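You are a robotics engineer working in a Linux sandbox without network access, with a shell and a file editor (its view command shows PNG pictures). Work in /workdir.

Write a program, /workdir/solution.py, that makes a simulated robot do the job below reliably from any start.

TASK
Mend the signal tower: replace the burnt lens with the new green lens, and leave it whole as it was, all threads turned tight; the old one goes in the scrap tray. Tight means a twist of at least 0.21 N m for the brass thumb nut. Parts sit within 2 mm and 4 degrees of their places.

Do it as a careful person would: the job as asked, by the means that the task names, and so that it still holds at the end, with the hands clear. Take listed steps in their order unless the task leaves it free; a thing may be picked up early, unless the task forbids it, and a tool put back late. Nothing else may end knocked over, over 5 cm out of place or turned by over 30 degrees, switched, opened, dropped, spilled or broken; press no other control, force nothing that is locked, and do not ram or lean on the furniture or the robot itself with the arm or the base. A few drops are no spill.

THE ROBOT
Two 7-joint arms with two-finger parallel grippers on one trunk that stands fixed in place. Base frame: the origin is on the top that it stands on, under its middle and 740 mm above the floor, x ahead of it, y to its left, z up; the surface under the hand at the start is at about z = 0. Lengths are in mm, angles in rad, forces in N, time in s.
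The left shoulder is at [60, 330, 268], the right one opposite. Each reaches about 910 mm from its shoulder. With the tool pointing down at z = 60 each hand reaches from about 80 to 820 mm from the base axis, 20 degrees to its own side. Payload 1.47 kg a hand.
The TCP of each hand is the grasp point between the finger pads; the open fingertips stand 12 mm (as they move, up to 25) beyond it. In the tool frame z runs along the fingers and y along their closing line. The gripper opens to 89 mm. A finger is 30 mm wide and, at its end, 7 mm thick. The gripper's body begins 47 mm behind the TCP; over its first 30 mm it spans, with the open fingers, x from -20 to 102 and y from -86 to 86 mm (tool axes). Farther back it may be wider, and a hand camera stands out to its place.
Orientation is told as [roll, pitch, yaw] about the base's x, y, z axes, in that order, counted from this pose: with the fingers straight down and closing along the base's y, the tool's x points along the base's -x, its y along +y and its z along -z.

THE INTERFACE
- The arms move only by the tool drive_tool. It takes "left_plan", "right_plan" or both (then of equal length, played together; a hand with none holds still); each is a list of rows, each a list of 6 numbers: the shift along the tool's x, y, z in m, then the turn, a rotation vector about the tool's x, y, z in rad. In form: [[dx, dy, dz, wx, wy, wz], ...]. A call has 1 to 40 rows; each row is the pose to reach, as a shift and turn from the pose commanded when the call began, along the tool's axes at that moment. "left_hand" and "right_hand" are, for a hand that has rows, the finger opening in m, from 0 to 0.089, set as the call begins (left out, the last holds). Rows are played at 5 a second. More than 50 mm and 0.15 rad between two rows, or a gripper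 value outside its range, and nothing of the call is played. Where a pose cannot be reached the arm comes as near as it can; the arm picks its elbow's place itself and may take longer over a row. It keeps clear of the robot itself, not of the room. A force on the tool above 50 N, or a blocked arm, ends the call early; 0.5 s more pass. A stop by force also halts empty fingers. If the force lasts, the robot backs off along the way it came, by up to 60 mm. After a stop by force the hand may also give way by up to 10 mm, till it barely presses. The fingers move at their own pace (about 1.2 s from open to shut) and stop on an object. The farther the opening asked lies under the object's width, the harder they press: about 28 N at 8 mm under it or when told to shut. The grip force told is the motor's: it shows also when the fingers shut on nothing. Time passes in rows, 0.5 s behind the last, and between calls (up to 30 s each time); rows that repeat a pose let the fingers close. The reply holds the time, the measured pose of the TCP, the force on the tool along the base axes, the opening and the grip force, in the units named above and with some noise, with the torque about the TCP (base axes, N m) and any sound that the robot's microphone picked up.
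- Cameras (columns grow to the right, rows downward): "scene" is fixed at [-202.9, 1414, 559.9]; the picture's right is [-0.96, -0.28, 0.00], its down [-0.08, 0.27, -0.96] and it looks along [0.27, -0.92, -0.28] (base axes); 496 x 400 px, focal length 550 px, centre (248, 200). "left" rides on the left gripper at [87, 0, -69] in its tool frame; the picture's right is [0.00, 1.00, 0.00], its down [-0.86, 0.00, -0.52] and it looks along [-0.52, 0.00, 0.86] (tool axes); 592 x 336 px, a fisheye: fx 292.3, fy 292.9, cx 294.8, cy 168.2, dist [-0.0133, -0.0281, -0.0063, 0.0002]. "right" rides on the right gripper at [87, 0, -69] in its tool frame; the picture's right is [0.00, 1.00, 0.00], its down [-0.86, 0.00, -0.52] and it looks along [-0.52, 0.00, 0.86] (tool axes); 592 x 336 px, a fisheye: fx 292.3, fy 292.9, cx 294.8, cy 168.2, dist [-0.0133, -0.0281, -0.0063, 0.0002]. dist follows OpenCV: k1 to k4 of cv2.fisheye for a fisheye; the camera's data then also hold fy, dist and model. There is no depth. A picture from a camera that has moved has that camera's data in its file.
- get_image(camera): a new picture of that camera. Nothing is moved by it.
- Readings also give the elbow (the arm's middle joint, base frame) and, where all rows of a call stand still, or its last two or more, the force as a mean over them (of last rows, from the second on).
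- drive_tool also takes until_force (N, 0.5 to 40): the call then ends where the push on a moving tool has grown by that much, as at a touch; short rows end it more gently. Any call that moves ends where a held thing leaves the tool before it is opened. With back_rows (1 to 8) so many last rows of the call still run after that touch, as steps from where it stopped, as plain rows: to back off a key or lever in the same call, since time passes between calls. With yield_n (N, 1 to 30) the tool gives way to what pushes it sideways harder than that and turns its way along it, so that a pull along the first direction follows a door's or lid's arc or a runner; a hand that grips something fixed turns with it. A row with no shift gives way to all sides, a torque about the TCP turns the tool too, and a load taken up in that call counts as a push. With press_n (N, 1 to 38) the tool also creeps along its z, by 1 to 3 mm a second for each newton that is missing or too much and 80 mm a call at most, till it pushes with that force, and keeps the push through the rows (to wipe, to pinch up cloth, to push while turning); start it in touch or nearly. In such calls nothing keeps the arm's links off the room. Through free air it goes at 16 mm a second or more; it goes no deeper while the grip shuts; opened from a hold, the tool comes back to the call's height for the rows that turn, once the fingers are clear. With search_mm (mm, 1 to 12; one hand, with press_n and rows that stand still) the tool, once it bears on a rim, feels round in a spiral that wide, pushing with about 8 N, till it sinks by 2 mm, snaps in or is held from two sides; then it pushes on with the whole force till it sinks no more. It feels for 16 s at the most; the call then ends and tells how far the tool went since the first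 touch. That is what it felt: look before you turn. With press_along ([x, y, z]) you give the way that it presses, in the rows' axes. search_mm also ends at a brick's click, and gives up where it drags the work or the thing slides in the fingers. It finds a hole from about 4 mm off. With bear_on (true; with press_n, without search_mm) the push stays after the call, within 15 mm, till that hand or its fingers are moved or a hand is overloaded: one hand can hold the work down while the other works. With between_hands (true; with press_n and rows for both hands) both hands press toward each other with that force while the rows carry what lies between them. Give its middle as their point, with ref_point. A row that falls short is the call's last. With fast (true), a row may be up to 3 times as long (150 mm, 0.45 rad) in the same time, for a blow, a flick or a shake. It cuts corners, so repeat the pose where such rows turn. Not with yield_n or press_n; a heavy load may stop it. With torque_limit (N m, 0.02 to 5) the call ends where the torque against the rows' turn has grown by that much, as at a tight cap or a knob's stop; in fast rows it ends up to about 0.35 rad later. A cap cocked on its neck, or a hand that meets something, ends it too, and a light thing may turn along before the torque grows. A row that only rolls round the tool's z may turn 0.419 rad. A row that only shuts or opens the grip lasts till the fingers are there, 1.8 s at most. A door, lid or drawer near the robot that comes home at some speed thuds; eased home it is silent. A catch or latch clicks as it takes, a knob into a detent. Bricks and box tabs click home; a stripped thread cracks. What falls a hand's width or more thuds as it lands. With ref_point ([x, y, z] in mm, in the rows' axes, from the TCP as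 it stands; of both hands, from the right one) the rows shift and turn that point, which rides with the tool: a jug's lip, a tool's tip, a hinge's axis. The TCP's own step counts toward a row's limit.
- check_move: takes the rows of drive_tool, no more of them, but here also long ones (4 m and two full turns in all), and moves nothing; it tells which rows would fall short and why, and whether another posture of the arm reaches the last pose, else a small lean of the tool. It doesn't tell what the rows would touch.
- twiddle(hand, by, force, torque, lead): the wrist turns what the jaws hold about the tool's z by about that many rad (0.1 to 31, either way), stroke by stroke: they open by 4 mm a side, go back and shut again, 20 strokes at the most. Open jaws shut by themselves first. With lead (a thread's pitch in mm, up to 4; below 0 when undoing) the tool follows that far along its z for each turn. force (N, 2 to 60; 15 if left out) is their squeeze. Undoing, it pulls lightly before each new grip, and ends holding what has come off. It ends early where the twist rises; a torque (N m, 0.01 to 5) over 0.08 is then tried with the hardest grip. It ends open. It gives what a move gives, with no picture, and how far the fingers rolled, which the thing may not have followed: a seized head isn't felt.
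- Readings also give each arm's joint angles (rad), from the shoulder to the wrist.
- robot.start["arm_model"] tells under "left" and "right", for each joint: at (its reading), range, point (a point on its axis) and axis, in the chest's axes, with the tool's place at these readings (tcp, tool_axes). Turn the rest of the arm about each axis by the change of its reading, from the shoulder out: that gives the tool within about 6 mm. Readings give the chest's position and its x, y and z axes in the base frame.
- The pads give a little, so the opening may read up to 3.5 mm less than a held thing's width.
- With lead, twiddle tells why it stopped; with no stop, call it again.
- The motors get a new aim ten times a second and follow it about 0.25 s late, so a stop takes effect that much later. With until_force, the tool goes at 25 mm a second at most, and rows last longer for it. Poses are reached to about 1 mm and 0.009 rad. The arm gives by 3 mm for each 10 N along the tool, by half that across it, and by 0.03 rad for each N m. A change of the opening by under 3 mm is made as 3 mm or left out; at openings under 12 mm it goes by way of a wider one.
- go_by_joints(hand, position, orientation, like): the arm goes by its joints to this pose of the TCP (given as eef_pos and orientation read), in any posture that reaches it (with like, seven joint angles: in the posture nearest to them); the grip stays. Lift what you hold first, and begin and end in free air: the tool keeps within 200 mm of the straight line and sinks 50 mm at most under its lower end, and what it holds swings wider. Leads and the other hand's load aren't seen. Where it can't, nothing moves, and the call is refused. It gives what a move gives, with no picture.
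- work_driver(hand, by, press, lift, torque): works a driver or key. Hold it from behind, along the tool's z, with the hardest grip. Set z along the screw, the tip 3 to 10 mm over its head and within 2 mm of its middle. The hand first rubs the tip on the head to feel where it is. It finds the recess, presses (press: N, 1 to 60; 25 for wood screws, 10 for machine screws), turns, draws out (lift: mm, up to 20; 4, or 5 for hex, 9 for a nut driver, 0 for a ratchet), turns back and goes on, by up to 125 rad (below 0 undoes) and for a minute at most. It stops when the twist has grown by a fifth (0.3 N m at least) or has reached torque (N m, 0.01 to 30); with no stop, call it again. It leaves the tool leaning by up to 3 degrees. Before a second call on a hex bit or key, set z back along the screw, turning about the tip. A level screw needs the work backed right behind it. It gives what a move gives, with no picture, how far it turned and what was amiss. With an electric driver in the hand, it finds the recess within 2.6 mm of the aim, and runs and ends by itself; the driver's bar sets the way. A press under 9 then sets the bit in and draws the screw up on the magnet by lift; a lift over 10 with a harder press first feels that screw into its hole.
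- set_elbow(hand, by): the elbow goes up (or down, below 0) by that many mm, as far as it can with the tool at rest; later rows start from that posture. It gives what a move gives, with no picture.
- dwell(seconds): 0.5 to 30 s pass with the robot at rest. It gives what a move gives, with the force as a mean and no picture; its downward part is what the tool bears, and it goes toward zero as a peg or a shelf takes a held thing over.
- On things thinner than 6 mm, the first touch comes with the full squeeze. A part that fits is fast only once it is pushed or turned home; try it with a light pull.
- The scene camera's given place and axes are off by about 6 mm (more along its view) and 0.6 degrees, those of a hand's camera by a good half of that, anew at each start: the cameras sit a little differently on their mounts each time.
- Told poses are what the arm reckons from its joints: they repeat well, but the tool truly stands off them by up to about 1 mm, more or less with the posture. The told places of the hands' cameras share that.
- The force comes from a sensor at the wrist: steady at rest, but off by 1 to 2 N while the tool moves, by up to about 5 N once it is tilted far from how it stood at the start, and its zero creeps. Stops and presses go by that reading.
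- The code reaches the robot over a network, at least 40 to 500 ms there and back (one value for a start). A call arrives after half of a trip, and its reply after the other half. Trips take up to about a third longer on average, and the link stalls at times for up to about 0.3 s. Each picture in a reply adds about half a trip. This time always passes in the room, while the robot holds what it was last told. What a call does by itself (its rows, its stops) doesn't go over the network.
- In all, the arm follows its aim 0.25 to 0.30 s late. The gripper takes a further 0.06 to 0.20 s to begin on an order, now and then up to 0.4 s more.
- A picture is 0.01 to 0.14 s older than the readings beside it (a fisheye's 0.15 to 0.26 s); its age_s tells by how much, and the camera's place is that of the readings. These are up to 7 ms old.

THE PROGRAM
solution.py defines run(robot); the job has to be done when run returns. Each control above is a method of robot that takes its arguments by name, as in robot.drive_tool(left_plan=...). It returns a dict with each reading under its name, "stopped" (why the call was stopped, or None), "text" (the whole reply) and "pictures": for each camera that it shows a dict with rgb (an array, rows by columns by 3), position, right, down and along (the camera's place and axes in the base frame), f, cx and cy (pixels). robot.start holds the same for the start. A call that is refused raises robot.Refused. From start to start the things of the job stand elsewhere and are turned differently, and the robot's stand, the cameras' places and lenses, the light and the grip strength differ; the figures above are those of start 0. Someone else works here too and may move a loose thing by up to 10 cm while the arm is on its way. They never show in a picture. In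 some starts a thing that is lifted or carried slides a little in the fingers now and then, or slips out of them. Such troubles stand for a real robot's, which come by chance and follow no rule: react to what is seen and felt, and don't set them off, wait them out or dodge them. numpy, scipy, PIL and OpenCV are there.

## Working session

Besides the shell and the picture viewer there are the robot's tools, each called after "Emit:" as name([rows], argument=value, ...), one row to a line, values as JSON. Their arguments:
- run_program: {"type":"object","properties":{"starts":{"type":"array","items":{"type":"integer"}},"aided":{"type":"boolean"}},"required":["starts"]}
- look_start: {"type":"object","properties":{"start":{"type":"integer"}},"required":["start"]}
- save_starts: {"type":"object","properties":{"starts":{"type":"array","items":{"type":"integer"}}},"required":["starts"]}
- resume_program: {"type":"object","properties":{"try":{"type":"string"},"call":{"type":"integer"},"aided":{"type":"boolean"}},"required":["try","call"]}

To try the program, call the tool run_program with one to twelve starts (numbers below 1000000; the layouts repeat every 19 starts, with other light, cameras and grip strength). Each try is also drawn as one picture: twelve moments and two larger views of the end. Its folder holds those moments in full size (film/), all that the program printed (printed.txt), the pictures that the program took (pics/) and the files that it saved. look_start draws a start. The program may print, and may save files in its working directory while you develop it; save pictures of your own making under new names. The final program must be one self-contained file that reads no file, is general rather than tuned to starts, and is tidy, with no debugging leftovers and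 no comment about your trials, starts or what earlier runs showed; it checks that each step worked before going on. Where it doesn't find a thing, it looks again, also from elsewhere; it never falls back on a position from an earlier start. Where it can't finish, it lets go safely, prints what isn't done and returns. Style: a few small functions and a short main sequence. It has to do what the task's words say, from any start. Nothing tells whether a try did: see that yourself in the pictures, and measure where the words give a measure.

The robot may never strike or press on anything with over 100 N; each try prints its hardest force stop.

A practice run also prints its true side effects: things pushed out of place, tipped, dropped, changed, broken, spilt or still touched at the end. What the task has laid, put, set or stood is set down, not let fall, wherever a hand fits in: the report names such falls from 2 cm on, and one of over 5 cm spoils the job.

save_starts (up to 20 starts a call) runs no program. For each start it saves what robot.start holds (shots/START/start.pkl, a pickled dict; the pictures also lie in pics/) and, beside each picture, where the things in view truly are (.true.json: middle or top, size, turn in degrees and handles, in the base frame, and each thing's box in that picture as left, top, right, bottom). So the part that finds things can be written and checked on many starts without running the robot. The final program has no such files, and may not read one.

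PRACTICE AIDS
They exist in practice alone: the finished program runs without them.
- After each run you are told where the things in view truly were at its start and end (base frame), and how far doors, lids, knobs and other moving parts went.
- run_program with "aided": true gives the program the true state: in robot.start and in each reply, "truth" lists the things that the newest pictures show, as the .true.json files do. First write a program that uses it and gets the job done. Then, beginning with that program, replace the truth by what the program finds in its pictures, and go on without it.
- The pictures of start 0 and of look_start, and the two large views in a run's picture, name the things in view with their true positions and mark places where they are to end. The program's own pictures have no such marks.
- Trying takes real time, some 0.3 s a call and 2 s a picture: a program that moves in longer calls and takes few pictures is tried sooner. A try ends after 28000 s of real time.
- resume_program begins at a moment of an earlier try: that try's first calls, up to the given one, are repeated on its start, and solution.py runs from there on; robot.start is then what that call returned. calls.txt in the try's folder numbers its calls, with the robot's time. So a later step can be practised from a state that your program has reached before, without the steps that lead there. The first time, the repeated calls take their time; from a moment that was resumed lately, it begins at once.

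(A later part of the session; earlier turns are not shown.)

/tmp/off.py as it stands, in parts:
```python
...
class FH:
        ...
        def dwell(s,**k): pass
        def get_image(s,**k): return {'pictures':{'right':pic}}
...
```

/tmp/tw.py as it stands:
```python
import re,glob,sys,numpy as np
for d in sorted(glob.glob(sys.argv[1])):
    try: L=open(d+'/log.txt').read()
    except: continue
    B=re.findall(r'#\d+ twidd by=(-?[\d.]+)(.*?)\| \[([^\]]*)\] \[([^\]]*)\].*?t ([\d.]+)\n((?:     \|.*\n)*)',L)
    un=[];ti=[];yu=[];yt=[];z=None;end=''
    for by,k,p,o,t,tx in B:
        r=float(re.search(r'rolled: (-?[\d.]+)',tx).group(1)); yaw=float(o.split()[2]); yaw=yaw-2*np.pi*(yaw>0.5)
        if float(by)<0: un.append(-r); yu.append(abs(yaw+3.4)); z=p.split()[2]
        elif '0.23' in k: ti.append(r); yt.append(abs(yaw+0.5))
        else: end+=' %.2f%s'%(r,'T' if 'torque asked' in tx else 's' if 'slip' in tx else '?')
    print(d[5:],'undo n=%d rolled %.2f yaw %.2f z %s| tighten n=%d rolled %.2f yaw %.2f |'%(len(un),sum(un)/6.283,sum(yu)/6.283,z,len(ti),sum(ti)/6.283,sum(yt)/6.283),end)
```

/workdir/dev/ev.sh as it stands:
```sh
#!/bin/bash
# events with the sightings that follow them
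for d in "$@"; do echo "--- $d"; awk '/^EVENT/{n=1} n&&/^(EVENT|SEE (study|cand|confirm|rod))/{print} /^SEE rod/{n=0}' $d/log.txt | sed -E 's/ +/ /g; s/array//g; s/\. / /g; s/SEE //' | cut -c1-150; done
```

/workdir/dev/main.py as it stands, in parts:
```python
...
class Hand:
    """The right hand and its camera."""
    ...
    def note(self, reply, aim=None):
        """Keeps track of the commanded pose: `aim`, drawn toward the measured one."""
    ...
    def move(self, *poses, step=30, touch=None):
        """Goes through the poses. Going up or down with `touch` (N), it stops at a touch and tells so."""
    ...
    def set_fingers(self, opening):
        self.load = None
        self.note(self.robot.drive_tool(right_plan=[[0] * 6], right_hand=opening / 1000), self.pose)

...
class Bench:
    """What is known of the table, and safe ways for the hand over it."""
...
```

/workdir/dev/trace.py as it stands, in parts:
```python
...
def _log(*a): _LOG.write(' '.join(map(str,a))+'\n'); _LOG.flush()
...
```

Emit:
run_program(starts=[171,174,178,180,182,183,184,186,188,201,220,239], aided=true)

```text
start 171: the program ran to its end; ended at 886 s after 343 calls; force stops 0; side effects: none; picture: runs/039_start171/film.png
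truly, at the start (base frame, mm): green lens middle [60.0, 106.0, 20.0], turned -24.0 degrees; orange lens middle [185.0, 150.0, 96.0], turned -90.0 degrees; red lens middle [185.0, 150.0, 132.0], turned -90.0 degrees; grey tower cover middle [185.0, 150.0, 157.0], turned -90.0 degrees; brass thumb nut middle [185.0, 150.0, 173.0], turned -90.0 degrees; burnt lens middle [185.0, 150.0, 60.0], turned -90.0 degrees; scrap tray top [274.0, -138.0, 4.0], turned -106.0 degrees; leaflet middle [425.0, 445.0, 133.0], turned -89.0 degrees
truly, at the end (base frame, mm): green lens middle [185.0, 150.0, 60.0], turned -12.0 degrees; orange lens middle [184.0, 150.0, 96.0], turned -90.0 degrees; red lens middle [185.0, 150.0, 132.0], turned 169.0 degrees; grey tower cover middle [185.0, 150.0, 157.0], turned -90.0 degrees; brass thumb nut middle [185.0, 150.0, 173.0], turned 25.0 degrees; burnt lens middle [275.0, -138.0, 24.0], turned -79.0 degrees; scrap tray top [274.0, -138.0, 4.0], turned -106.0 degrees; leaflet middle [425.0, 445.0, 133.0], turned -89.0 degrees; scrap tray middle [274.0, -138.0, 18.0], turned -106.0 degrees
The tower is mended.

start 174: the program ran to its end; ended at 1009 s after 354 calls; force stops 0; side effects: none; picture: runs/039_start174/film.png
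truly, at the start (base frame, mm): green lens middle [37.0, -175.0, 20.0], turned 98.0 degrees; orange lens middle [185.0, 0.0, 96.0], turned -90.0 degrees; red lens middle [185.0, 0.0, 132.0], turned -90.0 degrees; grey tower cover middle [185.0, 0.0, 157.0], turned -90.0 degrees; brass thumb nut middle [185.0, 0.0, 173.0], turned -90.0 degrees; burnt lens middle [185.0, 0.0, 60.0], turned -90.0 degrees; scrap tray top [251.0, -191.0, 4.0], turned -106.0 degrees; scrap tray middle [251.0, -191.0, 18.0], turned -106.0 degrees
truly, at the end (base frame, mm): green lens middle [184.0, 0.0, 60.0], turned -3.0 degrees; orange lens middle [185.0, 0.0, 96.0], turned -90.0 degrees; red lens middle [185.0, 0.0, 132.0], turned -90.0 degrees; grey tower cover middle [185.0, 1.0, 157.0], turned -91.0 degrees; brass thumb nut middle [185.0, 0.0, 173.0], turned 108.0 degrees; burnt lens middle [250.0, -192.0, 24.0], turned -45.0 degrees; scrap tray top [251.0, -191.0, 4.0], turned -106.0 degrees; scrap tray middle [251.0, -191.0, 18.0], turned -106.0 degrees; leaflet middle [335.0, 352.0, 133.0], turned -108.0 degrees
The tower is mended.

start 178: the program ran to its end; ended at 969 s after 413 calls; force stops 0; side effects: none; picture: runs/039_start178/film.png
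truly, at the start (base frame, mm): green lens middle [103.0, 136.0, 20.0], turned -165.0 degrees; orange lens middle [135.0, 50.0, 96.0], turned -90.0 degrees; red lens middle [135.0, 50.0, 132.0], turned -90.0 degrees; grey tower cover middle [135.0, 50.0, 157.0], turned -90.0 degrees; brass thumb nut middle [135.0, 50.0, 173.0], turned -90.0 degrees; burnt lens middle [135.0, 50.0, 60.0], turned -90.0 degrees; scrap tray top [48.0, -160.0, 4.0], turned 25.0 degrees; leaflet middle [321.0, 406.0, 133.0], turned -92.0 degrees
truly, at the end (base frame, mm): green lens middle [134.0, 50.0, 60.0], turned -87.0 degrees; orange lens middle [135.0, 50.0, 96.0], turned -90.0 degrees; red lens middle [136.0, 50.0, 132.0], turned -91.0 degrees; grey tower cover middle [135.0, 50.0, 157.0], turned -101.0 degrees; brass thumb nut middle [135.0, 50.0, 173.0], turned -170.0 degrees; burnt lens middle [47.0, -159.0, 24.0], turned 101.0 degrees; scrap tray top [48.0, -160.0, 4.0], turned 25.0 degrees; leaflet middle [321.0, 406.0, 133.0], turned -92.0 degrees; scrap tray middle [48.0, -160.0, 18.0], turned 25.0 degrees
The green lens: it slipped out of the fingers; trying again.
The tower is mended.

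start 180: the simulator could not run this start; take another

start 182: the program ran to its end; ended at 1025 s after 327 calls; force stops 0; side effects: none; picture: runs/039_start182/film.png
truly, at the start (base frame, mm): green lens middle [327.0, 186.0, 20.0], turned 175.0 degrees; orange lens middle [185.0, 200.0, 96.0], turned -90.0 degrees; red lens middle [185.0, 200.0, 132.0], turned -90.0 degrees; grey tower cover middle [185.0, 200.0, 157.0], turned -90.0 degrees; brass thumb nut middle [185.0, 200.0, 173.0], turned -90.0 degrees; burnt lens middle [185.0, 200.0, 60.0], turned -90.0 degrees; scrap tray top [216.0, -72.0, 4.0], turned -52.0 degrees
truly, at the end (base frame, mm): green lens middle [184.0, 200.0, 60.0], turned 144.0 degrees; orange lens middle [185.0, 200.0, 96.0], turned -90.0 degrees; red lens middle [185.0, 200.0, 132.0], turned -79.0 degrees; grey tower cover middle [185.0, 200.0, 157.0], turned -78.0 degrees; brass thumb nut middle [185.0, 200.0, 173.0], turned -38.0 degrees; burnt lens middle [217.0, -71.0, 24.0], turned 0.0 degrees; scrap tray top [216.0, -72.0, 4.0], turned -52.0 degrees; leaflet middle [327.0, 576.0, 133.0], turned -105.0 degrees; scrap tray middle [216.0, -72.0, 18.0], turned -52.0 degrees
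The tower is mended.

start 183: the program ran to its end; ended at 993 s after 380 calls; force stops 0; side effects: none; picture: runs/039_start183/film.png
truly, at the start (base frame, mm): green lens middle [118.0, 66.0, 20.0], turned -110.0 degrees; orange lens middle [185.0, 200.0, 96.0], turned -90.0 degrees; red lens middle [185.0, 200.0, 132.0], turned -90.0 degrees; grey tower cover middle [185.0, 200.0, 157.0], turned -90.0 degrees; brass thumb nut middle [185.0, 200.0, 173.0], turned -90.0 degrees; burnt lens middle [185.0, 200.0, 60.0], turned -90.0 degrees; scrap tray top [136.0, -160.0, 4.0], turned 81.0 degrees; leaflet middle [409.0, 429.0, 133.0], turned -86.0 degrees
truly, at the end (base frame, mm): green lens middle [185.0, 200.0, 60.0], turned -143.0 degrees; orange lens middle [185.0, 200.0, 96.0], turned -89.0 degrees; red lens middle [185.0, 200.0, 132.0], turned -111.0 degrees; grey tower cover middle [185.0, 200.0, 157.0], turned -90.0 degrees; brass thumb nut middle [185.0, 200.0, 173.0], turned 90.0 degrees; burnt lens middle [138.0, -161.0, 24.0], turned -45.0 degrees; scrap tray top [136.0, -160.0, 4.0], turned 81.0 degrees; leaflet middle [409.0, 429.0, 133.0], turned -86.0 degrees
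The red lens: it is not where it was; trying again.
The tower is mended.

start 184: the program ran to its end; ended at 1020 s after 335 calls; force stops 0; side effects: none; picture: runs/039_start184/film.png
truly, at the start (base frame, mm): green lens middle [17.0, -124.0, 20.0], turned 142.0 degrees; orange lens middle [185.0, 100.0, 96.0], turned -90.0 degrees; red lens middle [185.0, 100.0, 132.0], turned -90.0 degrees; grey tower cover middle [185.0, 100.0, 157.0], turned -90.0 degrees; brass thumb nut middle [185.0, 100.0, 173.0], turned -90.0 degrees; burnt lens middle [185.0, 100.0, 60.0], turned -90.0 degrees; scrap tray top [205.0, -82.0, 4.0], turned 145.0 degrees; leaflet middle [353.0, 469.0, 133.0], turned -95.0 degrees; scrap tray middle [205.0, -82.0, 18.0], turned 145.0 degrees
truly, at the end (base frame, mm): green lens middle [185.0, 100.0, 60.0], turned 63.0 degrees; orange lens middle [185.0, 100.0, 96.0], turned -90.0 degrees; red lens middle [184.0, 101.0, 132.0], turned -90.0 degrees; grey tower cover middle [185.0, 100.0, 157.0], turned -90.0 degrees; brass thumb nut middle [185.0, 100.0, 173.0], turned 120.0 degrees; burnt lens middle [204.0, -81.0, 24.0], turned -12.0 degrees; scrap tray top [205.0, -82.0, 4.0], turned 145.0 degrees; scrap tray middle [205.0, -82.0, 18.0], turned 145.0 degrees; leaflet middle [353.0, 469.0, 133.0], turned -95.0 degrees
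The tower is mended.

start 186: the program ran to its end; ended at 971 s after 341 calls; force stops 0; side effects: none; picture: runs/039_start186/film.png
truly, at the start (base frame, mm): green lens middle [21.0, -117.0, 20.0], turned -63.0 degrees; orange lens middle [135.0, 150.0, 96.0], turned -90.0 degrees; red lens middle [135.0, 150.0, 132.0], turned -90.0 degrees; grey tower cover middle [135.0, 150.0, 157.0], turned -90.0 degrees; brass thumb nut middle [135.0, 150.0, 173.0], turned -90.0 degrees; burnt lens middle [135.0, 150.0, 60.0], turned -90.0 degrees; scrap tray top [154.0, -5.0, 4.0], turned 160.0 degrees; leaflet middle [332.0, 444.0, 133.0], turned -89.0 degrees
truly, at the end (base frame, mm): green lens middle [134.0, 150.0, 60.0], turned -131.0 degrees; orange lens middle [135.0, 150.0, 96.0], turned -90.0 degrees; red lens middle [135.0, 150.0, 132.0], turned -89.0 degrees; grey tower cover middle [135.0, 151.0, 157.0], turned -90.0 degrees; brass thumb nut middle [135.0, 150.0, 173.0], turned 45.0 degrees; burnt lens middle [152.0, -1.0, 24.0], turned 11.0 degrees; scrap tray top [154.0, -5.0, 4.0], turned 160.0 degrees; scrap tray middle [154.0, -5.0, 18.0], turned 160.0 degrees; leaflet middle [332.0, 444.0, 133.0], turned -89.0 degrees
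The tower is mended.

start 188: the program ran to its end; ended at 908 s after 347 calls; force stops 0; side effects: none; picture: runs/039_start188/film.png
truly, at the start (base frame, mm): green lens middle [162.0, 68.0, 20.0], turned -140.0 degrees; orange lens middle [185.0, 200.0, 96.0], turned -90.0 degrees; red lens middle [185.0, 200.0, 132.0], turned -90.0 degrees; grey tower cover middle [185.0, 200.0, 157.0], turned -90.0 degrees; brass thumb nut middle [185.0, 200.0, 173.0], turned -90.0 degrees; burnt lens middle [185.0, 200.0, 60.0], turned -90.0 degrees; scrap tray top [124.0, -99.0, 4.0], turned -82.0 degrees; leaflet middle [375.0, 552.0, 133.0], turned -94.0 degrees; scrap tray middle [124.0, -99.0, 18.0], turned -82.0 degrees
truly, at the end (base frame, mm): green lens middle [185.0, 200.0, 60.0], turned -142.0 degrees; orange lens middle [185.0, 200.0, 96.0], turned -102.0 degrees; red lens middle [185.0, 200.0, 132.0], turned -94.0 degrees; grey tower cover middle [185.0, 200.0, 157.0], turned -112.0 degrees; brass thumb nut middle [185.0, 200.0, 173.0], turned -10.0 degrees; burnt lens middle [124.0, -98.0, 24.0], turned -57.0 degrees; scrap tray top [124.0, -99.0, 4.0], turned -82.0 degrees; leaflet middle [375.0, 552.0, 133.0], turned -94.0 degrees; scrap tray middle [124.0, -99.0, 18.0], turned -82.0 degrees
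The red lens: it slipped out of the fingers; trying again.
The tower is mended.

start 201: the program ran to its end; ended at 1052 s after 390 calls; force stops 0; side effects: none; picture: runs/039_start201/film.png
truly, at the start (base frame, mm): green lens middle [327.0, 186.0, 20.0], turned 175.0 degrees; orange lens middle [185.0, 200.0, 96.0], turned -90.0 degrees; red lens middle [185.0, 200.0, 132.0], turned -90.0 degrees; grey tower cover middle [185.0, 200.0, 157.0], turned -90.0 degrees; brass thumb nut middle [185.0, 200.0, 173.0], turned -90.0 degrees; burnt lens middle [185.0, 200.0, 60.0], turned -90.0 degrees; scrap tray top [216.0, -72.0, 4.0], turned -52.0 degrees; leaflet middle [328.0, 577.0, 133.0], turned -105.0 degrees; scrap tray middle [216.0, -72.0, 18.0], turned -52.0 degrees
truly, at the end (base frame, mm): green lens middle [185.0, 200.0, 60.0], turned 165.0 degrees; orange lens middle [185.0, 200.0, 96.0], turned -94.0 degrees; red lens middle [185.0, 200.0, 132.0], turned -90.0 degrees; grey tower cover middle [185.0, 201.0, 157.0], turned -75.0 degrees; brass thumb nut middle [185.0, 200.0, 173.0], turned -14.0 degrees; burnt lens middle [215.0, -73.0, 24.0], turned -28.0 degrees; scrap tray top [216.0, -72.0, 4.0], turned -52.0 degrees; leaflet middle [328.0, 577.0, 133.0], turned -105.0 degrees; scrap tray middle [216.0, -72.0, 18.0], turned -52.0 degrees
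The cover: it slipped out of the fingers; trying again.
The burnt lens: it slipped out of the fingers; trying again.
The tower is mended.

start 220: the program ran to its end; ended at 885 s after 333 calls; force stops 0; side effects: none; picture: runs/039_start220/film.png
truly, at the start (base frame, mm): green lens middle [327.0, 186.0, 20.0], turned 175.0 degrees; orange lens middle [185.0, 200.0, 96.0], turned -90.0 degrees; red lens middle [185.0, 200.0, 132.0], turned -90.0 degrees; grey tower cover middle [185.0, 200.0, 157.0], turned -90.0 degrees; brass thumb nut middle [185.0, 200.0, 173.0], turned -90.0 degrees; burnt lens middle [185.0, 200.0, 60.0], turned -90.0 degrees; scrap tray top [216.0, -72.0, 4.0], turned -52.0 degrees; leaflet middle [327.0, 576.0, 133.0], turned -105.0 degrees
truly, at the end (base frame, mm): green lens middle [185.0, 201.0, 60.0], turned 175.0 degrees; orange lens middle [185.0, 200.0, 96.0], turned -94.0 degrees; red lens middle [185.0, 200.0, 132.0], turned -79.0 degrees; grey tower cover middle [184.0, 200.0, 157.0], turned -89.0 degrees; brass thumb nut middle [185.0, 200.0, 173.0], turned -13.0 degrees; burnt lens middle [216.0, -72.0, 24.0], turned 0.0 degrees; scrap tray top [216.0, -72.0, 4.0], turned -52.0 degrees; leaflet middle [327.0, 576.0, 133.0], turned -105.0 degrees; scrap tray middle [216.0, -72.0, 18.0], turned -52.0 degrees
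The tower is mended.

start 239: the program ran to its end; ended at 1176 s after 318 calls; force stops 0; side effects: none; picture: runs/039_start239/film.png
truly, at the start (base frame, mm): green lens middle [327.0, 186.0, 20.0], turned 175.0 degrees; orange lens middle [185.0, 200.0, 96.0], turned -90.0 degrees; red lens middle [185.0, 200.0, 132.0], turned -90.0 degrees; grey tower cover middle [185.0, 200.0, 157.0], turned -90.0 degrees; brass thumb nut middle [185.0, 200.0, 173.0], turned -90.0 degrees; burnt lens middle [185.0, 200.0, 60.0], turned -90.0 degrees; scrap tray top [216.0, -72.0, 4.0], turned -52.0 degrees; leaflet middle [327.0, 576.0, 133.0], turned -105.0 degrees
truly, at the end (base frame, mm): green lens middle [185.0, 201.0, 60.0], turned 174.0 degrees; orange lens middle [185.0, 200.0, 96.0], turned -90.0 degrees; red lens middle [185.0, 201.0, 132.0], turned -90.0 degrees; grey tower cover middle [185.0, 200.0, 157.0], turned -90.0 degrees; brass thumb nut middle [185.0, 200.0, 173.0], turned -12.0 degrees; burnt lens middle [216.0, -71.0, 24.0], turned -22.0 degrees; scrap tray top [216.0, -72.0, 4.0], turned -52.0 degrees; leaflet middle [327.0, 576.0, 133.0], turned -105.0 degrees; scrap tray middle [216.0, -72.0, 18.0], turned -52.0 degrees
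The tower is mended.
```

```bash
cd /workdir; python /tmp/tw.py 'runs/039*'; cat dev/probe_torque.py | head -30; for d in runs/039*; do echo $d $(tail -1 $d/calls.txt); done; tail -12 runs/039_start171/log.txt | cut -c1-160
```

```text
039_start171 undo n=14 rolled 6.46 yaw 6.47 z 203.4| tighten n=14 rolled 6.00 yaw 6.04 |  2.90? 2.90? 2.90?
039_start174 undo n=18 rolled 8.30 yaw 8.30 z 203.5| tighten n=14 rolled 6.04 yaw 6.08 |  2.90? 0.82T 2.90?
039_start178 undo n=15 rolled 6.92 yaw 6.92 z 203.2| tighten n=14 rolled 6.00 yaw 6.04 |  0.02T 0.02T 0.02T
039_start182 undo n=15 rolled 6.92 yaw 3.58 z 203.9| tighten n=14 rolled 6.00 yaw 6.34 |  2.90? 0.38T 0.54T
039_start183 undo n=16 rolled 7.38 yaw 7.38 z 204.6| tighten n=14 rolled 6.02 yaw 6.06 |  0.65T 2.90? 0.17T
039_start184 undo n=15 rolled 6.92 yaw 6.92 z 203.3| tighten n=14 rolled 6.00 yaw 6.05 |  0.37T 0.02T 0.04T
039_start186 undo n=14 rolled 6.46 yaw 6.46 z 203.3| tighten n=14 rolled 6.00 yaw 6.05 |  0.35T 0.02T 0.49T
039_start188 undo n=14 rolled 6.46 yaw 6.47 z 204.1| tighten n=14 rolled 6.04 yaw 6.06 |  0.37T 2.90? 2.90?
039_start201 undo n=14 rolled 6.46 yaw 6.46 z 203.9| tighten n=14 rolled 6.04 yaw 6.06 |  0.52T 0.02T 0.16T
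039_start220 undo n=14 rolled 6.46 yaw 6.46 z 202.9| tighten n=14 rolled 6.04 yaw 6.06 |  2.90? 2.90? 0.94T
039_start239 undo n=14 rolled 6.46 yaw 3.20 z 204.1| tighten n=14 rolled 6.02 yaw 3.85 |  0.02T 0.38T 0.40T
def probe(robot):
    b=Bench(Hand(robot)); h=b.hand; T=h.tcp[:2].copy()
    def show(tag):
        o=robot._r.dwell(seconds=0.5); print(tag,'yaw %.3f'%o['right_orientation'][2],'Tz %.3f'%o['right_torque'][2],'grip',o['right_finger_force'],'gap',o['right_finger_gap'],end=' ')
    def nut():
        o=robot._r.get_image(camera='right'); print([ (t['centre'][2],t['yaw']) for t in o['truth'] if 'nut' in t['name']])
    h.move(np.r_[T,193,-0.5,0]); show('open'); nut()
    h.set_fingers(0); show('shut'); print()
    for k in range(12):
        h.move(np.r_[T,193,-0.5-0.06*(k+1),0]); show(str(k)); nut() if k%3==2 else print()
    h.set_fingers(44); show('open'); nut()
    for tq in (0.22,0.26,0.3):
        h.move(np.r_[T,193,-0.5,0])
        h.note(robot.twiddle(hand='right',by=1.5,force=30,lead=1,torque=tq)); print(tq,h.reply['stopped'],h.reply['text'].split('\n')[-3:]); nut()
runs/039_start171 343 885.9 s drive_tool
runs/039_start174 354 1008.5 s drive_tool
runs/039_start178 413 968.7 s drive_tool
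runs/039_start182 327 1024.5 s drive_tool
runs/039_start183 380 993.0 s drive_tool
runs/039_start184 335 1020.2 s drive_tool
runs/039_start186 341 970.8 s drive_tool
runs/039_start188 347 907.5 s drive_tool
runs/039_start201 390 1051.8 s drive_tool
runs/039_start220 333 884.8 s drive_tool
runs/039_start239 318 1175.8 s drive_tool
#335 drive plan=13 | [184.7 149.4 192.5] [ 0.    0.   -1.89] F [0.2, -0.1, -0.2] gap 42.0 q [ 0.7  0.1  0.6  2.  -0.1  1.   0.1] t 866.9
#336 drive plan=12 | [184.3 149.2 193. ] [ 0.   -0.01 -0.5 ] F [0.0, 0.1, 0.1] gap 42.0 q [ 0.6  0.2  0.8  2.  -0.1  1.  -1.2] t 869.9
#337 twidd by=2.9 force=30 lead=1 torque=0.34 | [183.6 150.1 193.1] [-0.    0.    2.89] F [0.0, 0.0, -0.1] gap 42.0 q [ 0.8  0.1  0.5  2.  -0.1  1.   1.6] t 879
     | fingers rolled: 2.897
     | strokes: 2
#338 drive plan=1 hand=0.044 | [183.6 150.1 193. ] [-0.    0.    2.89] F [0.0, 0.2, -0.1] gap 42.0 q [ 0.8  0.1  0.5  2.  -0.1  1.   1.6] t 880.6
#339 drive plan=1 | [184.3 149.4 193. ] [-0.    0.    2.89] F [-0.1, 0.0, -0.1] gap 42.0 q [ 0.8  0.1  0.5  2.  -0.1  1.   1.6] t 881.5
#341 pic 37
SEE rod nut -0.9 was -0.2 q 0.84 [185.0, 150.0, 173.0]
== withdraw 
#342 drive plan=1 hand=0.066 | [184.2 149.5 192.9] [0.01 0.   2.89] F [0.1, 0.2, -0.2] gap 66.1 q [ 0.8  0.1  0.5  2.  -0.1  1.   1.6] t 884.2
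#343 drive plan=5 | [184.6 148.5 329.7] [-0.   -0.01  2.89] F [-0.1, -0.1, 0.2] gap 66.1 q [ 0.8  0.1  0.5  1.7 -0.   1.4  1.6] t 885.9
```

```bash
cd /workdir; cat > /tmp/pt.py <<'E'

def probe(robot):
    b=Bench(Hand(robot)); h=b.hand; T=h.tcp[:2].copy()
    def show(tag):
        o=robot._r.dwell(seconds=0.5); p=robot._r.get_image(camera='right')
        print(tag,'hand %.1f deg'%np.degrees(o['right_orientation'][2]),'Tz %.2f'%o['right_torque'][2],'nut',[t['yaw'] for t in p['truth'] if 'nut' in t['name']])
    h.move(np.r_[T,193,-1.5,0]); show('open')
    h.set_fingers(0); show('shut')
    for k in range(1,6):
        h.move(np.r_[T,193,-1.5-0.05*k,0]); show('tighten')
    h.set_fingers(44); h.set_fingers(0); show('shut')
    for k in range(1,8):
        h.move(np.r_[T,193,-1.75+0.03*k,0]); show('undo')
    h.set_fingers(44)
E
cat dev/main.py dev/trace.py /tmp/pt.py > solution.py
```

```text
(no output)
```

Emit:
resume_program(try="039_start171", call=339, aided=true)

```text
start 171: the program ran to its end; ended at 919 s after 47 calls; force stops 0; side effects: none; picture: runs/040_start171/film.png
truly, at the start (base frame, mm): green lens middle [60.0, 106.0, 20.0], turned -24.0 degrees; orange lens middle [185.0, 150.0, 96.0], turned -90.0 degrees; red lens middle [185.0, 150.0, 132.0], turned -90.0 degrees; grey tower cover middle [185.0, 150.0, 157.0], turned -90.0 degrees; brass thumb nut middle [185.0, 150.0, 173.0], turned -90.0 degrees; burnt lens middle [185.0, 150.0, 60.0], turned -90.0 degrees; scrap tray top [274.0, -138.0, 4.0], turned -106.0 degrees; leaflet middle [425.0, 445.0, 133.0], turned -89.0 degrees
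truly, at the end (base frame, mm): green lens middle [185.0, 150.0, 60.0], turned -12.0 degrees; orange lens middle [184.0, 150.0, 96.0], turned -90.0 degrees; red lens middle [185.0, 150.0, 132.0], turned 169.0 degrees; grey tower cover middle [185.0, 150.0, 157.0], turned -90.0 degrees; brass thumb nut middle [185.0, 150.0, 173.0], turned 27.0 degrees; burnt lens middle [275.0, -138.0, 24.0], turned -79.0 degrees; scrap tray top [274.0, -138.0, 4.0], turned -106.0 degrees; scrap tray middle [274.0, -138.0, 18.0], turned -106.0 degrees; leaflet middle [425.0, 445.0, 133.0], turned -89.0 degrees
open hand -86.3 deg Tz 0.03 nut [25.0]
shut hand -86.3 deg Tz -0.04 nut [25.0]
tighten hand -88.6 deg Tz 0.22 nut [25.0]
tighten hand -91.6 deg Tz 0.17 nut [24.0]
tighten hand -94.9 deg Tz 0.13 nut [24.0]
tighten hand -97.6 deg Tz 0.03 nut [24.0]
tighten hand -100.3 deg Tz 0.03 nut [24.0]
shut hand -100.4 deg Tz -0.08 nut [24.0]
undo hand -99.1 deg Tz -0.07 nut [25.0]
undo hand -97.0 deg Tz -0.14 nut [25.0]
undo hand -95.1 deg Tz -0.04 nut [26.0]
undo hand -93.1 deg Tz -0.12 nut [26.0]
undo hand -91.6 deg Tz -0.02 nut [26.0]
undo hand -89.7 deg Tz -0.01 nut [27.0]
undo hand -87.9 deg Tz -0.10 nut [27.0]
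```

```bash
cd /workdir; grep -A3 "torque=0" runs/039_start171/log.txt | grep -v "^--" | cut -c1-120 | sed -n 44,62p;  grep -B1 "torque=0.23" runs/039_start171/log.txt | cut -c1-100 | tail -8; cat > /tmp/pt.py <<'E'

def probe(robot):
    b=Bench(Hand(robot)); h=b.hand; T=h.tcp[:2].copy()
    def nut():
        p=robot._r.get_image(camera='right'); return [t['yaw'] for t in p['truth'] if 'nut' in t['name']]
    print('start',nut())
    for tq in (0.05,0.1,0.1,0.14,0.18,0.21,0.23,0.26,0.3,0.34,0.34):
        h.move(np.r_[T,193,-0.5,0])
        h.note(robot.twiddle(hand='right',by=2.9,force=30,lead=1,torque=tq)); print(tq,h.reply['fingers rolled'],h.reply['text'].split('\n')[-1][:60],nut())
E
cat dev/main.py dev/trace.py /tmp/pt.py > solution.py
```

```text
#321 drive plan=13 | [185.1 149.7 193.2] [-0.   -0.   -1.89] F [-0.2, 0.0, 0.2] gap 42.0 q [ 0.7  0.2  0.6  2.  -0.1  1.
#323 twidd by=2.9 force=30 lead=1 torque=0.23 | [184.4 150.  194. ] [ 0.   -0.    2.88] F [0.1, -0.3, -0.1] gap 41.6 q [
     | fingers rolled: 2.897
     | strokes: 2
#324 drive plan=13 | [184.5 149.9 193.2] [ 0.    0.   -1.89] F [0.2, -0.3, -0.1] gap 41.6 q [ 0.7  0.1  0.6  2.  -0.1  1
#326 twidd by=2.9 force=30 lead=1 torque=0.23 | [184.4 150.1 192.1] [0.   0.   2.88] F [0.1, -0.1, 0.3] gap 42.0 q [ 0.8
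     | fingers rolled: 2.897
     | strokes: 2
#327 drive plan=13 | [184.7 149.5 192.6] [-0.    0.01 -1.89] F [0.1, -0.1, 0.1] gap 42.0 q [ 0.7  0.1  0.6  2.  -0.1  1.
#329 twidd by=2.9 force=30 lead=1 torque=0.23 | [185.5 149.6 193.5] [ 0.    0.   -0.73] F [0.0, 0.1, -0.1] gap 41.6 q [ 
     | fingers rolled: 0.017
     | strokes: 2
     | stopped: the twist at the wrist rose to the torque asked for
#331 twidd by=2.9 force=30 lead=1 torque=0.34 | [185.3 150.7 192.7] [0.   0.   2.88] F [0.0, -0.1, -0.2] gap 42.0 q [ 0.
     | fingers rolled: 2.897
     | strokes: 2
#332 drive plan=13 | [185.5 149.6 193.1] [ 0.   0.  -1.9] F [0.2, 0.2, 0.0] gap 42.0 q [ 0.7  0.1  0.6  2.  -0.1  1.   0
#334 twidd by=2.9 force=30 lead=1 torque=0.34 | [184.8 150.8 192.7] [-0.   -0.    2.88] F [0.4, -0.1, 0.1] gap 42.0 q [ 
     | fingers rolled: 2.897
#322 drive plan=12 | [185.3 149.2 193.4] [ 0.    0.01 -0.5 ] F [-0.1, -0.1, 0.1] gap 42.0 q [ 0.6  0
#323 twidd by=2.9 force=30 lead=1 torque=0.23 | [184.4 150.  194. ] [ 0.   -0.    2.88] F [0.1, -0.3
--
#325 drive plan=12 | [185.1 149.6 192.9] [ 0.    0.   -0.49] F [0.2, 0.0, 0.1] gap 41.6 q [ 0.6  0.2
#326 twidd by=2.9 force=30 lead=1 torque=0.23 | [184.4 150.1 192.1] [0.   0.   2.88] F [0.1, -0.1, 0
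--
#328 drive plan=12 | [185.2 149.5 192.9] [ 0.01  0.   -0.5 ] F [0.2, 0.0, -0.1] gap 42.0 q [ 0.6  0.
#329 twidd by=2.9 force=30 lead=1 torque=0.23 | [185.5 149.6 193.5] [ 0.    0.   -0.73] F [0.0, 0.1,
```

Emit:
resume_program(try="039_start171", call=322, aided=true)

```text
start 171: the program ran to its end; ended at 957 s after 36 calls; force stops 0; side effects: none; picture: runs/041_start171/film.png
truly, at the start (base frame, mm): green lens middle [60.0, 106.0, 20.0], turned -24.0 degrees; orange lens middle [185.0, 150.0, 96.0], turned -90.0 degrees; red lens middle [185.0, 150.0, 132.0], turned -90.0 degrees; grey tower cover middle [185.0, 150.0, 157.0], turned -90.0 degrees; brass thumb nut middle [185.0, 150.0, 173.0], turned -90.0 degrees; burnt lens middle [185.0, 150.0, 60.0], turned -90.0 degrees; scrap tray top [274.0, -138.0, 4.0], turned -106.0 degrees; leaflet middle [425.0, 445.0, 133.0], turned -89.0 degrees
truly, at the end (base frame, mm): green lens middle [185.0, 150.0, 60.0], turned -12.0 degrees; orange lens middle [184.0, 150.0, 96.0], turned -90.0 degrees; red lens middle [185.0, 150.0, 132.0], turned 169.0 degrees; grey tower cover middle [185.0, 150.0, 157.0], turned -90.0 degrees; brass thumb nut middle [185.0, 150.0, 173.0], turned 25.0 degrees; burnt lens middle [275.0, -138.0, 24.0], turned -79.0 degrees; scrap tray top [274.0, -138.0, 4.0], turned -106.0 degrees; scrap tray middle [274.0, -138.0, 18.0], turned -106.0 degrees; leaflet middle [425.0, 445.0, 133.0], turned -89.0 degrees
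start [20.0]
0.05 2.897 strokes: 2 [-146.0]
0.1 2.147 stopped: the twist at the wrist rose to the torque asked for [54.0]
0.1 0.0 stopped: the twist at the wrist rose to the torque asked for [50.0]
0.14 0.017 stopped: the twist at the wrist rose to the torque asked for [45.0]
0.18 0.017 stopped: the twist at the wrist rose to the torque asked for [41.0]
0.21 0.017 stopped: the twist at the wrist rose to the torque asked for [35.0]
0.23 0.017 stopped: the twist at the wrist rose to the torque asked for [32.0]
0.26 0.279 stopped: the twist at the wrist rose to the torque asked for [31.0]
0.3 0.349 stopped: the twist at the wrist rose to the torque asked for [27.0]
0.34 2.897 strokes: 2 [26.0]
0.34 2.897 strokes: 2 [25.0]
```

```bash
cd /workdir; cat > /tmp/ptray.py <<'E'

_discard=discard
def discard(bench,part):
    k=int(abs(bench.hand.robot.start['right_eef_pos'][0])*10)
    off=np.array([(38,0),(0,-62),(95,0),(30,-35)][k%4],float)
    bench.tray=bench.tray+off; bench.tray_rim=bench.tray_rim+off; _log('EVENT tray belief shifted',off); print('shift',off)
    _discard(bench,part)
E
cat dev/main.py dev/trace.py /tmp/ptray.py > solution.py
```

```text
(no output)
```

Emit:
run_program(starts=[190,191,193,196], aided=true)

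```text
start 190: the program ran to its end; ended at 1141 s after 400 calls; force stops 0; side effects: none; picture: runs/042_start190/film.png
truly, at the start (base frame, mm): green lens middle [60.0, 106.0, 20.0], turned -24.0 degrees; orange lens middle [185.0, 150.0, 96.0], turned -90.0 degrees; red lens middle [185.0, 150.0, 132.0], turned -90.0 degrees; grey tower cover middle [185.0, 150.0, 157.0], turned -90.0 degrees; brass thumb nut middle [185.0, 150.0, 173.0], turned -90.0 degrees; burnt lens middle [185.0, 150.0, 60.0], turned -90.0 degrees; scrap tray top [274.0, -138.0, 4.0], turned -106.0 degrees; leaflet middle [425.0, 445.0, 133.0], turned -89.0 degrees; scrap tray middle [274.0, -138.0, 18.0], turned -106.0 degrees
truly, at the end (base frame, mm): green lens middle [185.0, 150.0, 60.0], turned -13.0 degrees; orange lens middle [185.0, 150.0, 96.0], turned -91.0 degrees; red lens middle [185.0, 150.0, 132.0], turned -92.0 degrees; grey tower cover middle [185.0, 149.0, 157.0], turned -103.0 degrees; brass thumb nut middle [185.0, 150.0, 173.0], turned -13.0 degrees; burnt lens middle [274.0, -136.0, 24.0], turned 79.0 degrees; scrap tray top [274.0, -138.0, 4.0], turned -106.0 degrees; leaflet middle [425.0, 445.0, 133.0], turned -89.0 degrees; scrap tray middle [274.0, -138.0, 18.0], turned -106.0 degrees
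shift [38.  0.]
The burnt lens: something lies in its place; trying again.
The tower is mended.

start 191: the program ran to its end; ended at 1177 s after 422 calls; force stops 0; side effects: none; picture: runs/042_start191/film.png
truly, at the start (base frame, mm): green lens middle [150.0, -129.0, 20.0], turned -4.0 degrees; orange lens middle [185.0, 150.0, 96.0], turned -90.0 degrees; red lens middle [185.0, 150.0, 132.0], turned -90.0 degrees; grey tower cover middle [185.0, 150.0, 157.0], turned -90.0 degrees; brass thumb nut middle [185.0, 150.0, 173.0], turned -90.0 degrees; burnt lens middle [185.0, 150.0, 60.0], turned -90.0 degrees; scrap tray top [290.0, -143.0, 4.0], turned -99.0 degrees; leaflet middle [411.0, 466.0, 133.0], turned -88.0 degrees
truly, at the end (base frame, mm): green lens middle [185.0, 150.0, 60.0], turned -40.0 degrees; orange lens middle [185.0, 150.0, 96.0], turned -93.0 degrees; red lens middle [185.0, 150.0, 132.0], turned -107.0 degrees; grey tower cover middle [185.0, 150.0, 157.0], turned -91.0 degrees; brass thumb nut middle [185.0, 150.0, 173.0], turned 20.0 degrees; burnt lens middle [291.0, -146.0, 24.0], turned 11.0 degrees; scrap tray top [290.0, -143.0, 4.0], turned -99.0 degrees; leaflet middle [411.0, 466.0, 133.0], turned -88.0 degrees; scrap tray middle [290.0, -143.0, 18.0], turned -99.0 degrees
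shift [38.  0.]
The burnt lens: something lies in its place; trying again.
The burnt lens: it is not where it was; trying again.
The tower is mended.

start 193: the program ran to its end; ended at 1029 s after 401 calls; force stops 0; side effects: none; picture: runs/042_start193/film.png
truly, at the start (base frame, mm): green lens middle [37.0, -175.0, 20.0], turned 98.0 degrees; orange lens middle [185.0, 0.0, 96.0], turned -90.0 degrees; red lens middle [185.0, 0.0, 132.0], turned -90.0 degrees; grey tower cover middle [185.0, 0.0, 157.0], turned -90.0 degrees; brass thumb nut middle [185.0, 0.0, 173.0], turned -90.0 degrees; burnt lens middle [185.0, 0.0, 60.0], turned -90.0 degrees; scrap tray top [251.0, -191.0, 4.0], turned -106.0 degrees; scrap tray middle [251.0, -191.0, 18.0], turned -106.0 degrees
truly, at the end (base frame, mm): green lens middle [185.0, 0.0, 60.0], turned -126.0 degrees; orange lens middle [184.0, 0.0, 96.0], turned -90.0 degrees; red lens middle [184.0, 0.0, 132.0], turned -90.0 degrees; grey tower cover middle [185.0, 1.0, 157.0], turned -89.0 degrees; brass thumb nut middle [185.0, 0.0, 173.0], turned 22.0 degrees; burnt lens middle [254.0, -191.0, 24.0], turned -79.0 degrees; scrap tray top [251.0, -191.0, 4.0], turned -106.0 degrees; scrap tray middle [251.0, -191.0, 18.0], turned -106.0 degrees; leaflet middle [335.0, 352.0, 133.0], turned -108.0 degrees
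shift [ 30. -35.]
The burnt lens: something lies in its place; trying again.
The tower is mended.

start 196: the program ran to its end; ended at 1036 s after 453 calls; force stops 0; side effects: none; picture: runs/042_start196/film.png
truly, at the start (base frame, mm): green lens middle [177.0, -246.0, 20.0], turned 12.0 degrees; orange lens middle [185.0, 0.0, 96.0], turned -90.0 degrees; red lens middle [185.0, 0.0, 132.0], turned -90.0 degrees; grey tower cover middle [185.0, 0.0, 157.0], turned -90.0 degrees; brass thumb nut middle [185.0, 0.0, 173.0], turned -90.0 degrees; burnt lens middle [185.0, 0.0, 60.0], turned -90.0 degrees; scrap tray top [293.0, -157.0, 4.0], turned -101.0 degrees; scrap tray middle [293.0, -157.0, 18.0], turned -101.0 degrees
truly, at the end (base frame, mm): green lens middle [185.0, 0.0, 60.0], turned 146.0 degrees; orange lens middle [185.0, 1.0, 96.0], turned -88.0 degrees; red lens middle [186.0, 0.0, 132.0], turned -91.0 degrees; grey tower cover middle [185.0, 1.0, 157.0], turned -90.0 degrees; brass thumb nut middle [185.0, 0.0, 173.0], turned 20.0 degrees; burnt lens middle [293.0, -155.0, 24.0], turned -68.0 degrees; scrap tray top [293.0, -157.0, 4.0], turned -101.0 degrees; scrap tray middle [293.0, -157.0, 18.0], turned -101.0 degrees; leaflet middle [318.0, 322.0, 133.0], turned -107.0 degrees
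shift [ 30. -35.]
The burnt lens: something lies in its place; trying again.
The orange lens: the fingers met something; trying again.
The tower is mended.
```

```bash
cd /workdir; grep -n -B12 -A3 "fingers met" runs/042_start196/log.txt | cut -c1-190 | sed -E 's/ q \[.*\]//'; dev/ev.sh runs/042_start196 | tail -7; dev/ev.sh runs/042_start191 | sed -n 5,14p
```

```text
302-#292 drive plan=2 | [178.   -5.8  75.2] [ 0.    0.52 -2.55] F [-0.1, 1.0, -0.3] gap 67.7 t 588.4
303-#294 pic 36
304-SEE rod green lens 2.0 was 3.2 q 0.7 [186.0, 0.0, 60.0]
305-== pick orange lens
306-#296 drive plan=22 | [ 430.2 -208.    99.8] [-0.    0.52 -1.18] F [0.2, 0.7, -0.9] gap 67.7 t 595.0
307-#297 drive plan=1 hand=0.066 | [ 430.4 -207.8  100.2] [-0.    0.52 -1.18] F [0.1, 1.1, -0.6] gap 67.7 t 595.8
308-#298 drive plan=1 | [ 430.4 -208.9   95.1] [-0.    0.52 -1.18] F [0.0, 1.0, -0.5] gap 67.7 t 596.6
309-#300 pic 37
310-SEE confirm orange lens [ 426.74 -199.79   20.02] [0. 0. 1.] moved 0.4 q 0.57 err [ 0.74 -0.79  0.02] tilt 0
311-#301 drive plan=1 | [ 430.5 -208.8   94.1] [ 0.    0.52 -1.17] F [0.1, 1.0, -0.5] gap 67.7 t 598.9
312-#302 drive plan=12 until_force=6 | [ 431.1 -208.1   64.1] [ 0.    0.53 -1.18] F [-0.7, 1.2, 1.7] gap 65.6 t 601.2
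313-     | stopped in row 9 (right hand): TOUCH; the commanded pose now lies on the row's line, as far along as the tool got
314:EVENT pick orange lens the fingers met something
315-#303 drive plan=1 hand=0.066 | [ 431.2 -208.4   64.1] [ 0.    0.53 -1.18] F [-0.8, 1.2, 1.9] gap 65.6 t 602.0
316-== locate orange lens
317-#305 drive plan=19 | [289.6  40.7 359.5] [ 0.    0.52 -1.2 ] F [0.2, 1.0, -0.6] gap 65.3 t 606.5
confirm green lens [ 177.5 -245.38 20 ] [0 0 1.] moved 0.6 q 0.92 err [0.5 0.62 0 ] tilt 0
rod green lens 2.0 was 3.2 q 0.7 [186.0, 0.0, 60.0]
EVENT pick orange lens the fingers met something
cand orange lens [([ 404., -247.])]
study orange lens 0.83 [ 403.75 -248.5 20 ] [0 0 1.] true [[403.0, -248.0, 20.0], 0]
confirm orange lens [ 403.62 -249 20 ] [0 0 1.] moved 0.5 q 0.61 err [ 0.62 -1 0 ] tilt 0
rod orange lens 1.5 was 1.0 q 0.45 [185.0, 1.0, 96.0]
confirm burnt lens [379.86 54.47 20.04] [0 0 1.] moved 1.0 q 0.67 err [-0.14 -0.53 0.04] tilt 0
cand burnt lens [([379., 53.])]
study burnt lens 0.86 [379 54.5 20 ] [0 0 1.] true [[380.0, 55.0, 20.0], 0]
EVENT confirm burnt lens it is not where it was
EVENT pick burnt lens it is not where it was
cand burnt lens [([358., -29.])]
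study burnt lens 0.84 [357.38 -28 20 ] [0 0 1.] true [[358.0, -28.0, 20.0], 0]
confirm burnt lens [357.38 -29 20 ] [0 0 1.] moved 1.0 q 0.51 err [-0.62 -1 0 ] tilt 0
confirm burnt lens [ 290.55 -145.71 24.11] [0 0 1.] moved 0.2 q 0.59 err [-0.45 0.29 0.11] tilt 0
confirm green lens [ 149.88 -129.12 20 ] [0 0 1.] moved 0.1 q 0.8 err [-0.12 -0.12 0 ] tilt 0
```

```bash
cd /workdir; cp dev/main.py solution.py; cp dev/main.py dev/main_043.py; python - <<'E'
import ast,re
s=open('solution.py').read(); t=ast.parse(s)
names=[n.name for n in ast.walk(t) if isinstance(n,(ast.FunctionDef,ast.ClassDef))]+[x.id for n in t.body if isinstance(n,ast.Assign) for tg in n.targets for x in ast.walk(tg) if isinstance(x,ast.Name)]
print('unused:',[n for n in set(names) if len(re.findall(r'\b'+n+r'\b',s))<2])
print('lines',s.count('\n'),'longest',max(map(len,s.split('\n'))))
print('longest functions',sorted([(n.end_lineno-n.lineno+1,n.name) for n in ast.walk(t) if isinstance(n,ast.FunctionDef)])[-5:])
E
grep -n -i -E "truth|open\(|pickle|trial|debug|\bstarts?\b.*#|#.*\b(run|start|tried)s?\b" solution.py; grep -n "print(" solution.py
```

```text
unused: ['run']
lines 979 longest 109
longest functions [(20, 'move_part'), (20, 'survey'), (22, 'mount'), (26, 'fit'), (28, 'pick')]
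28:THREAD = 5.5                   # how far the nut runs down from loose to tight
29:SNUG, FIRM = 0.23, 0.34        # N m: the twist that must be felt, and the one then tried for
227:                    trial = score(best[1] + way * shift, axis / np.linalg.norm(axis))
228:                    if trial[0] > best[0] and np.linalg.norm(trial[1] - start[0]) < 25:
229:                        best = trial
859:            print(f'The {part.name}: {mishap}; trying again.')
873:            print(f'Not done, as {trouble}: scrap the {part.name}')
960:        print(f'The hand may not be clear: {mishap}')
976:        print('The tower is mended.')
978:        print(f'Stopped, as {trouble}. Not done:', '; '.join(step[0] for step in steps))
```

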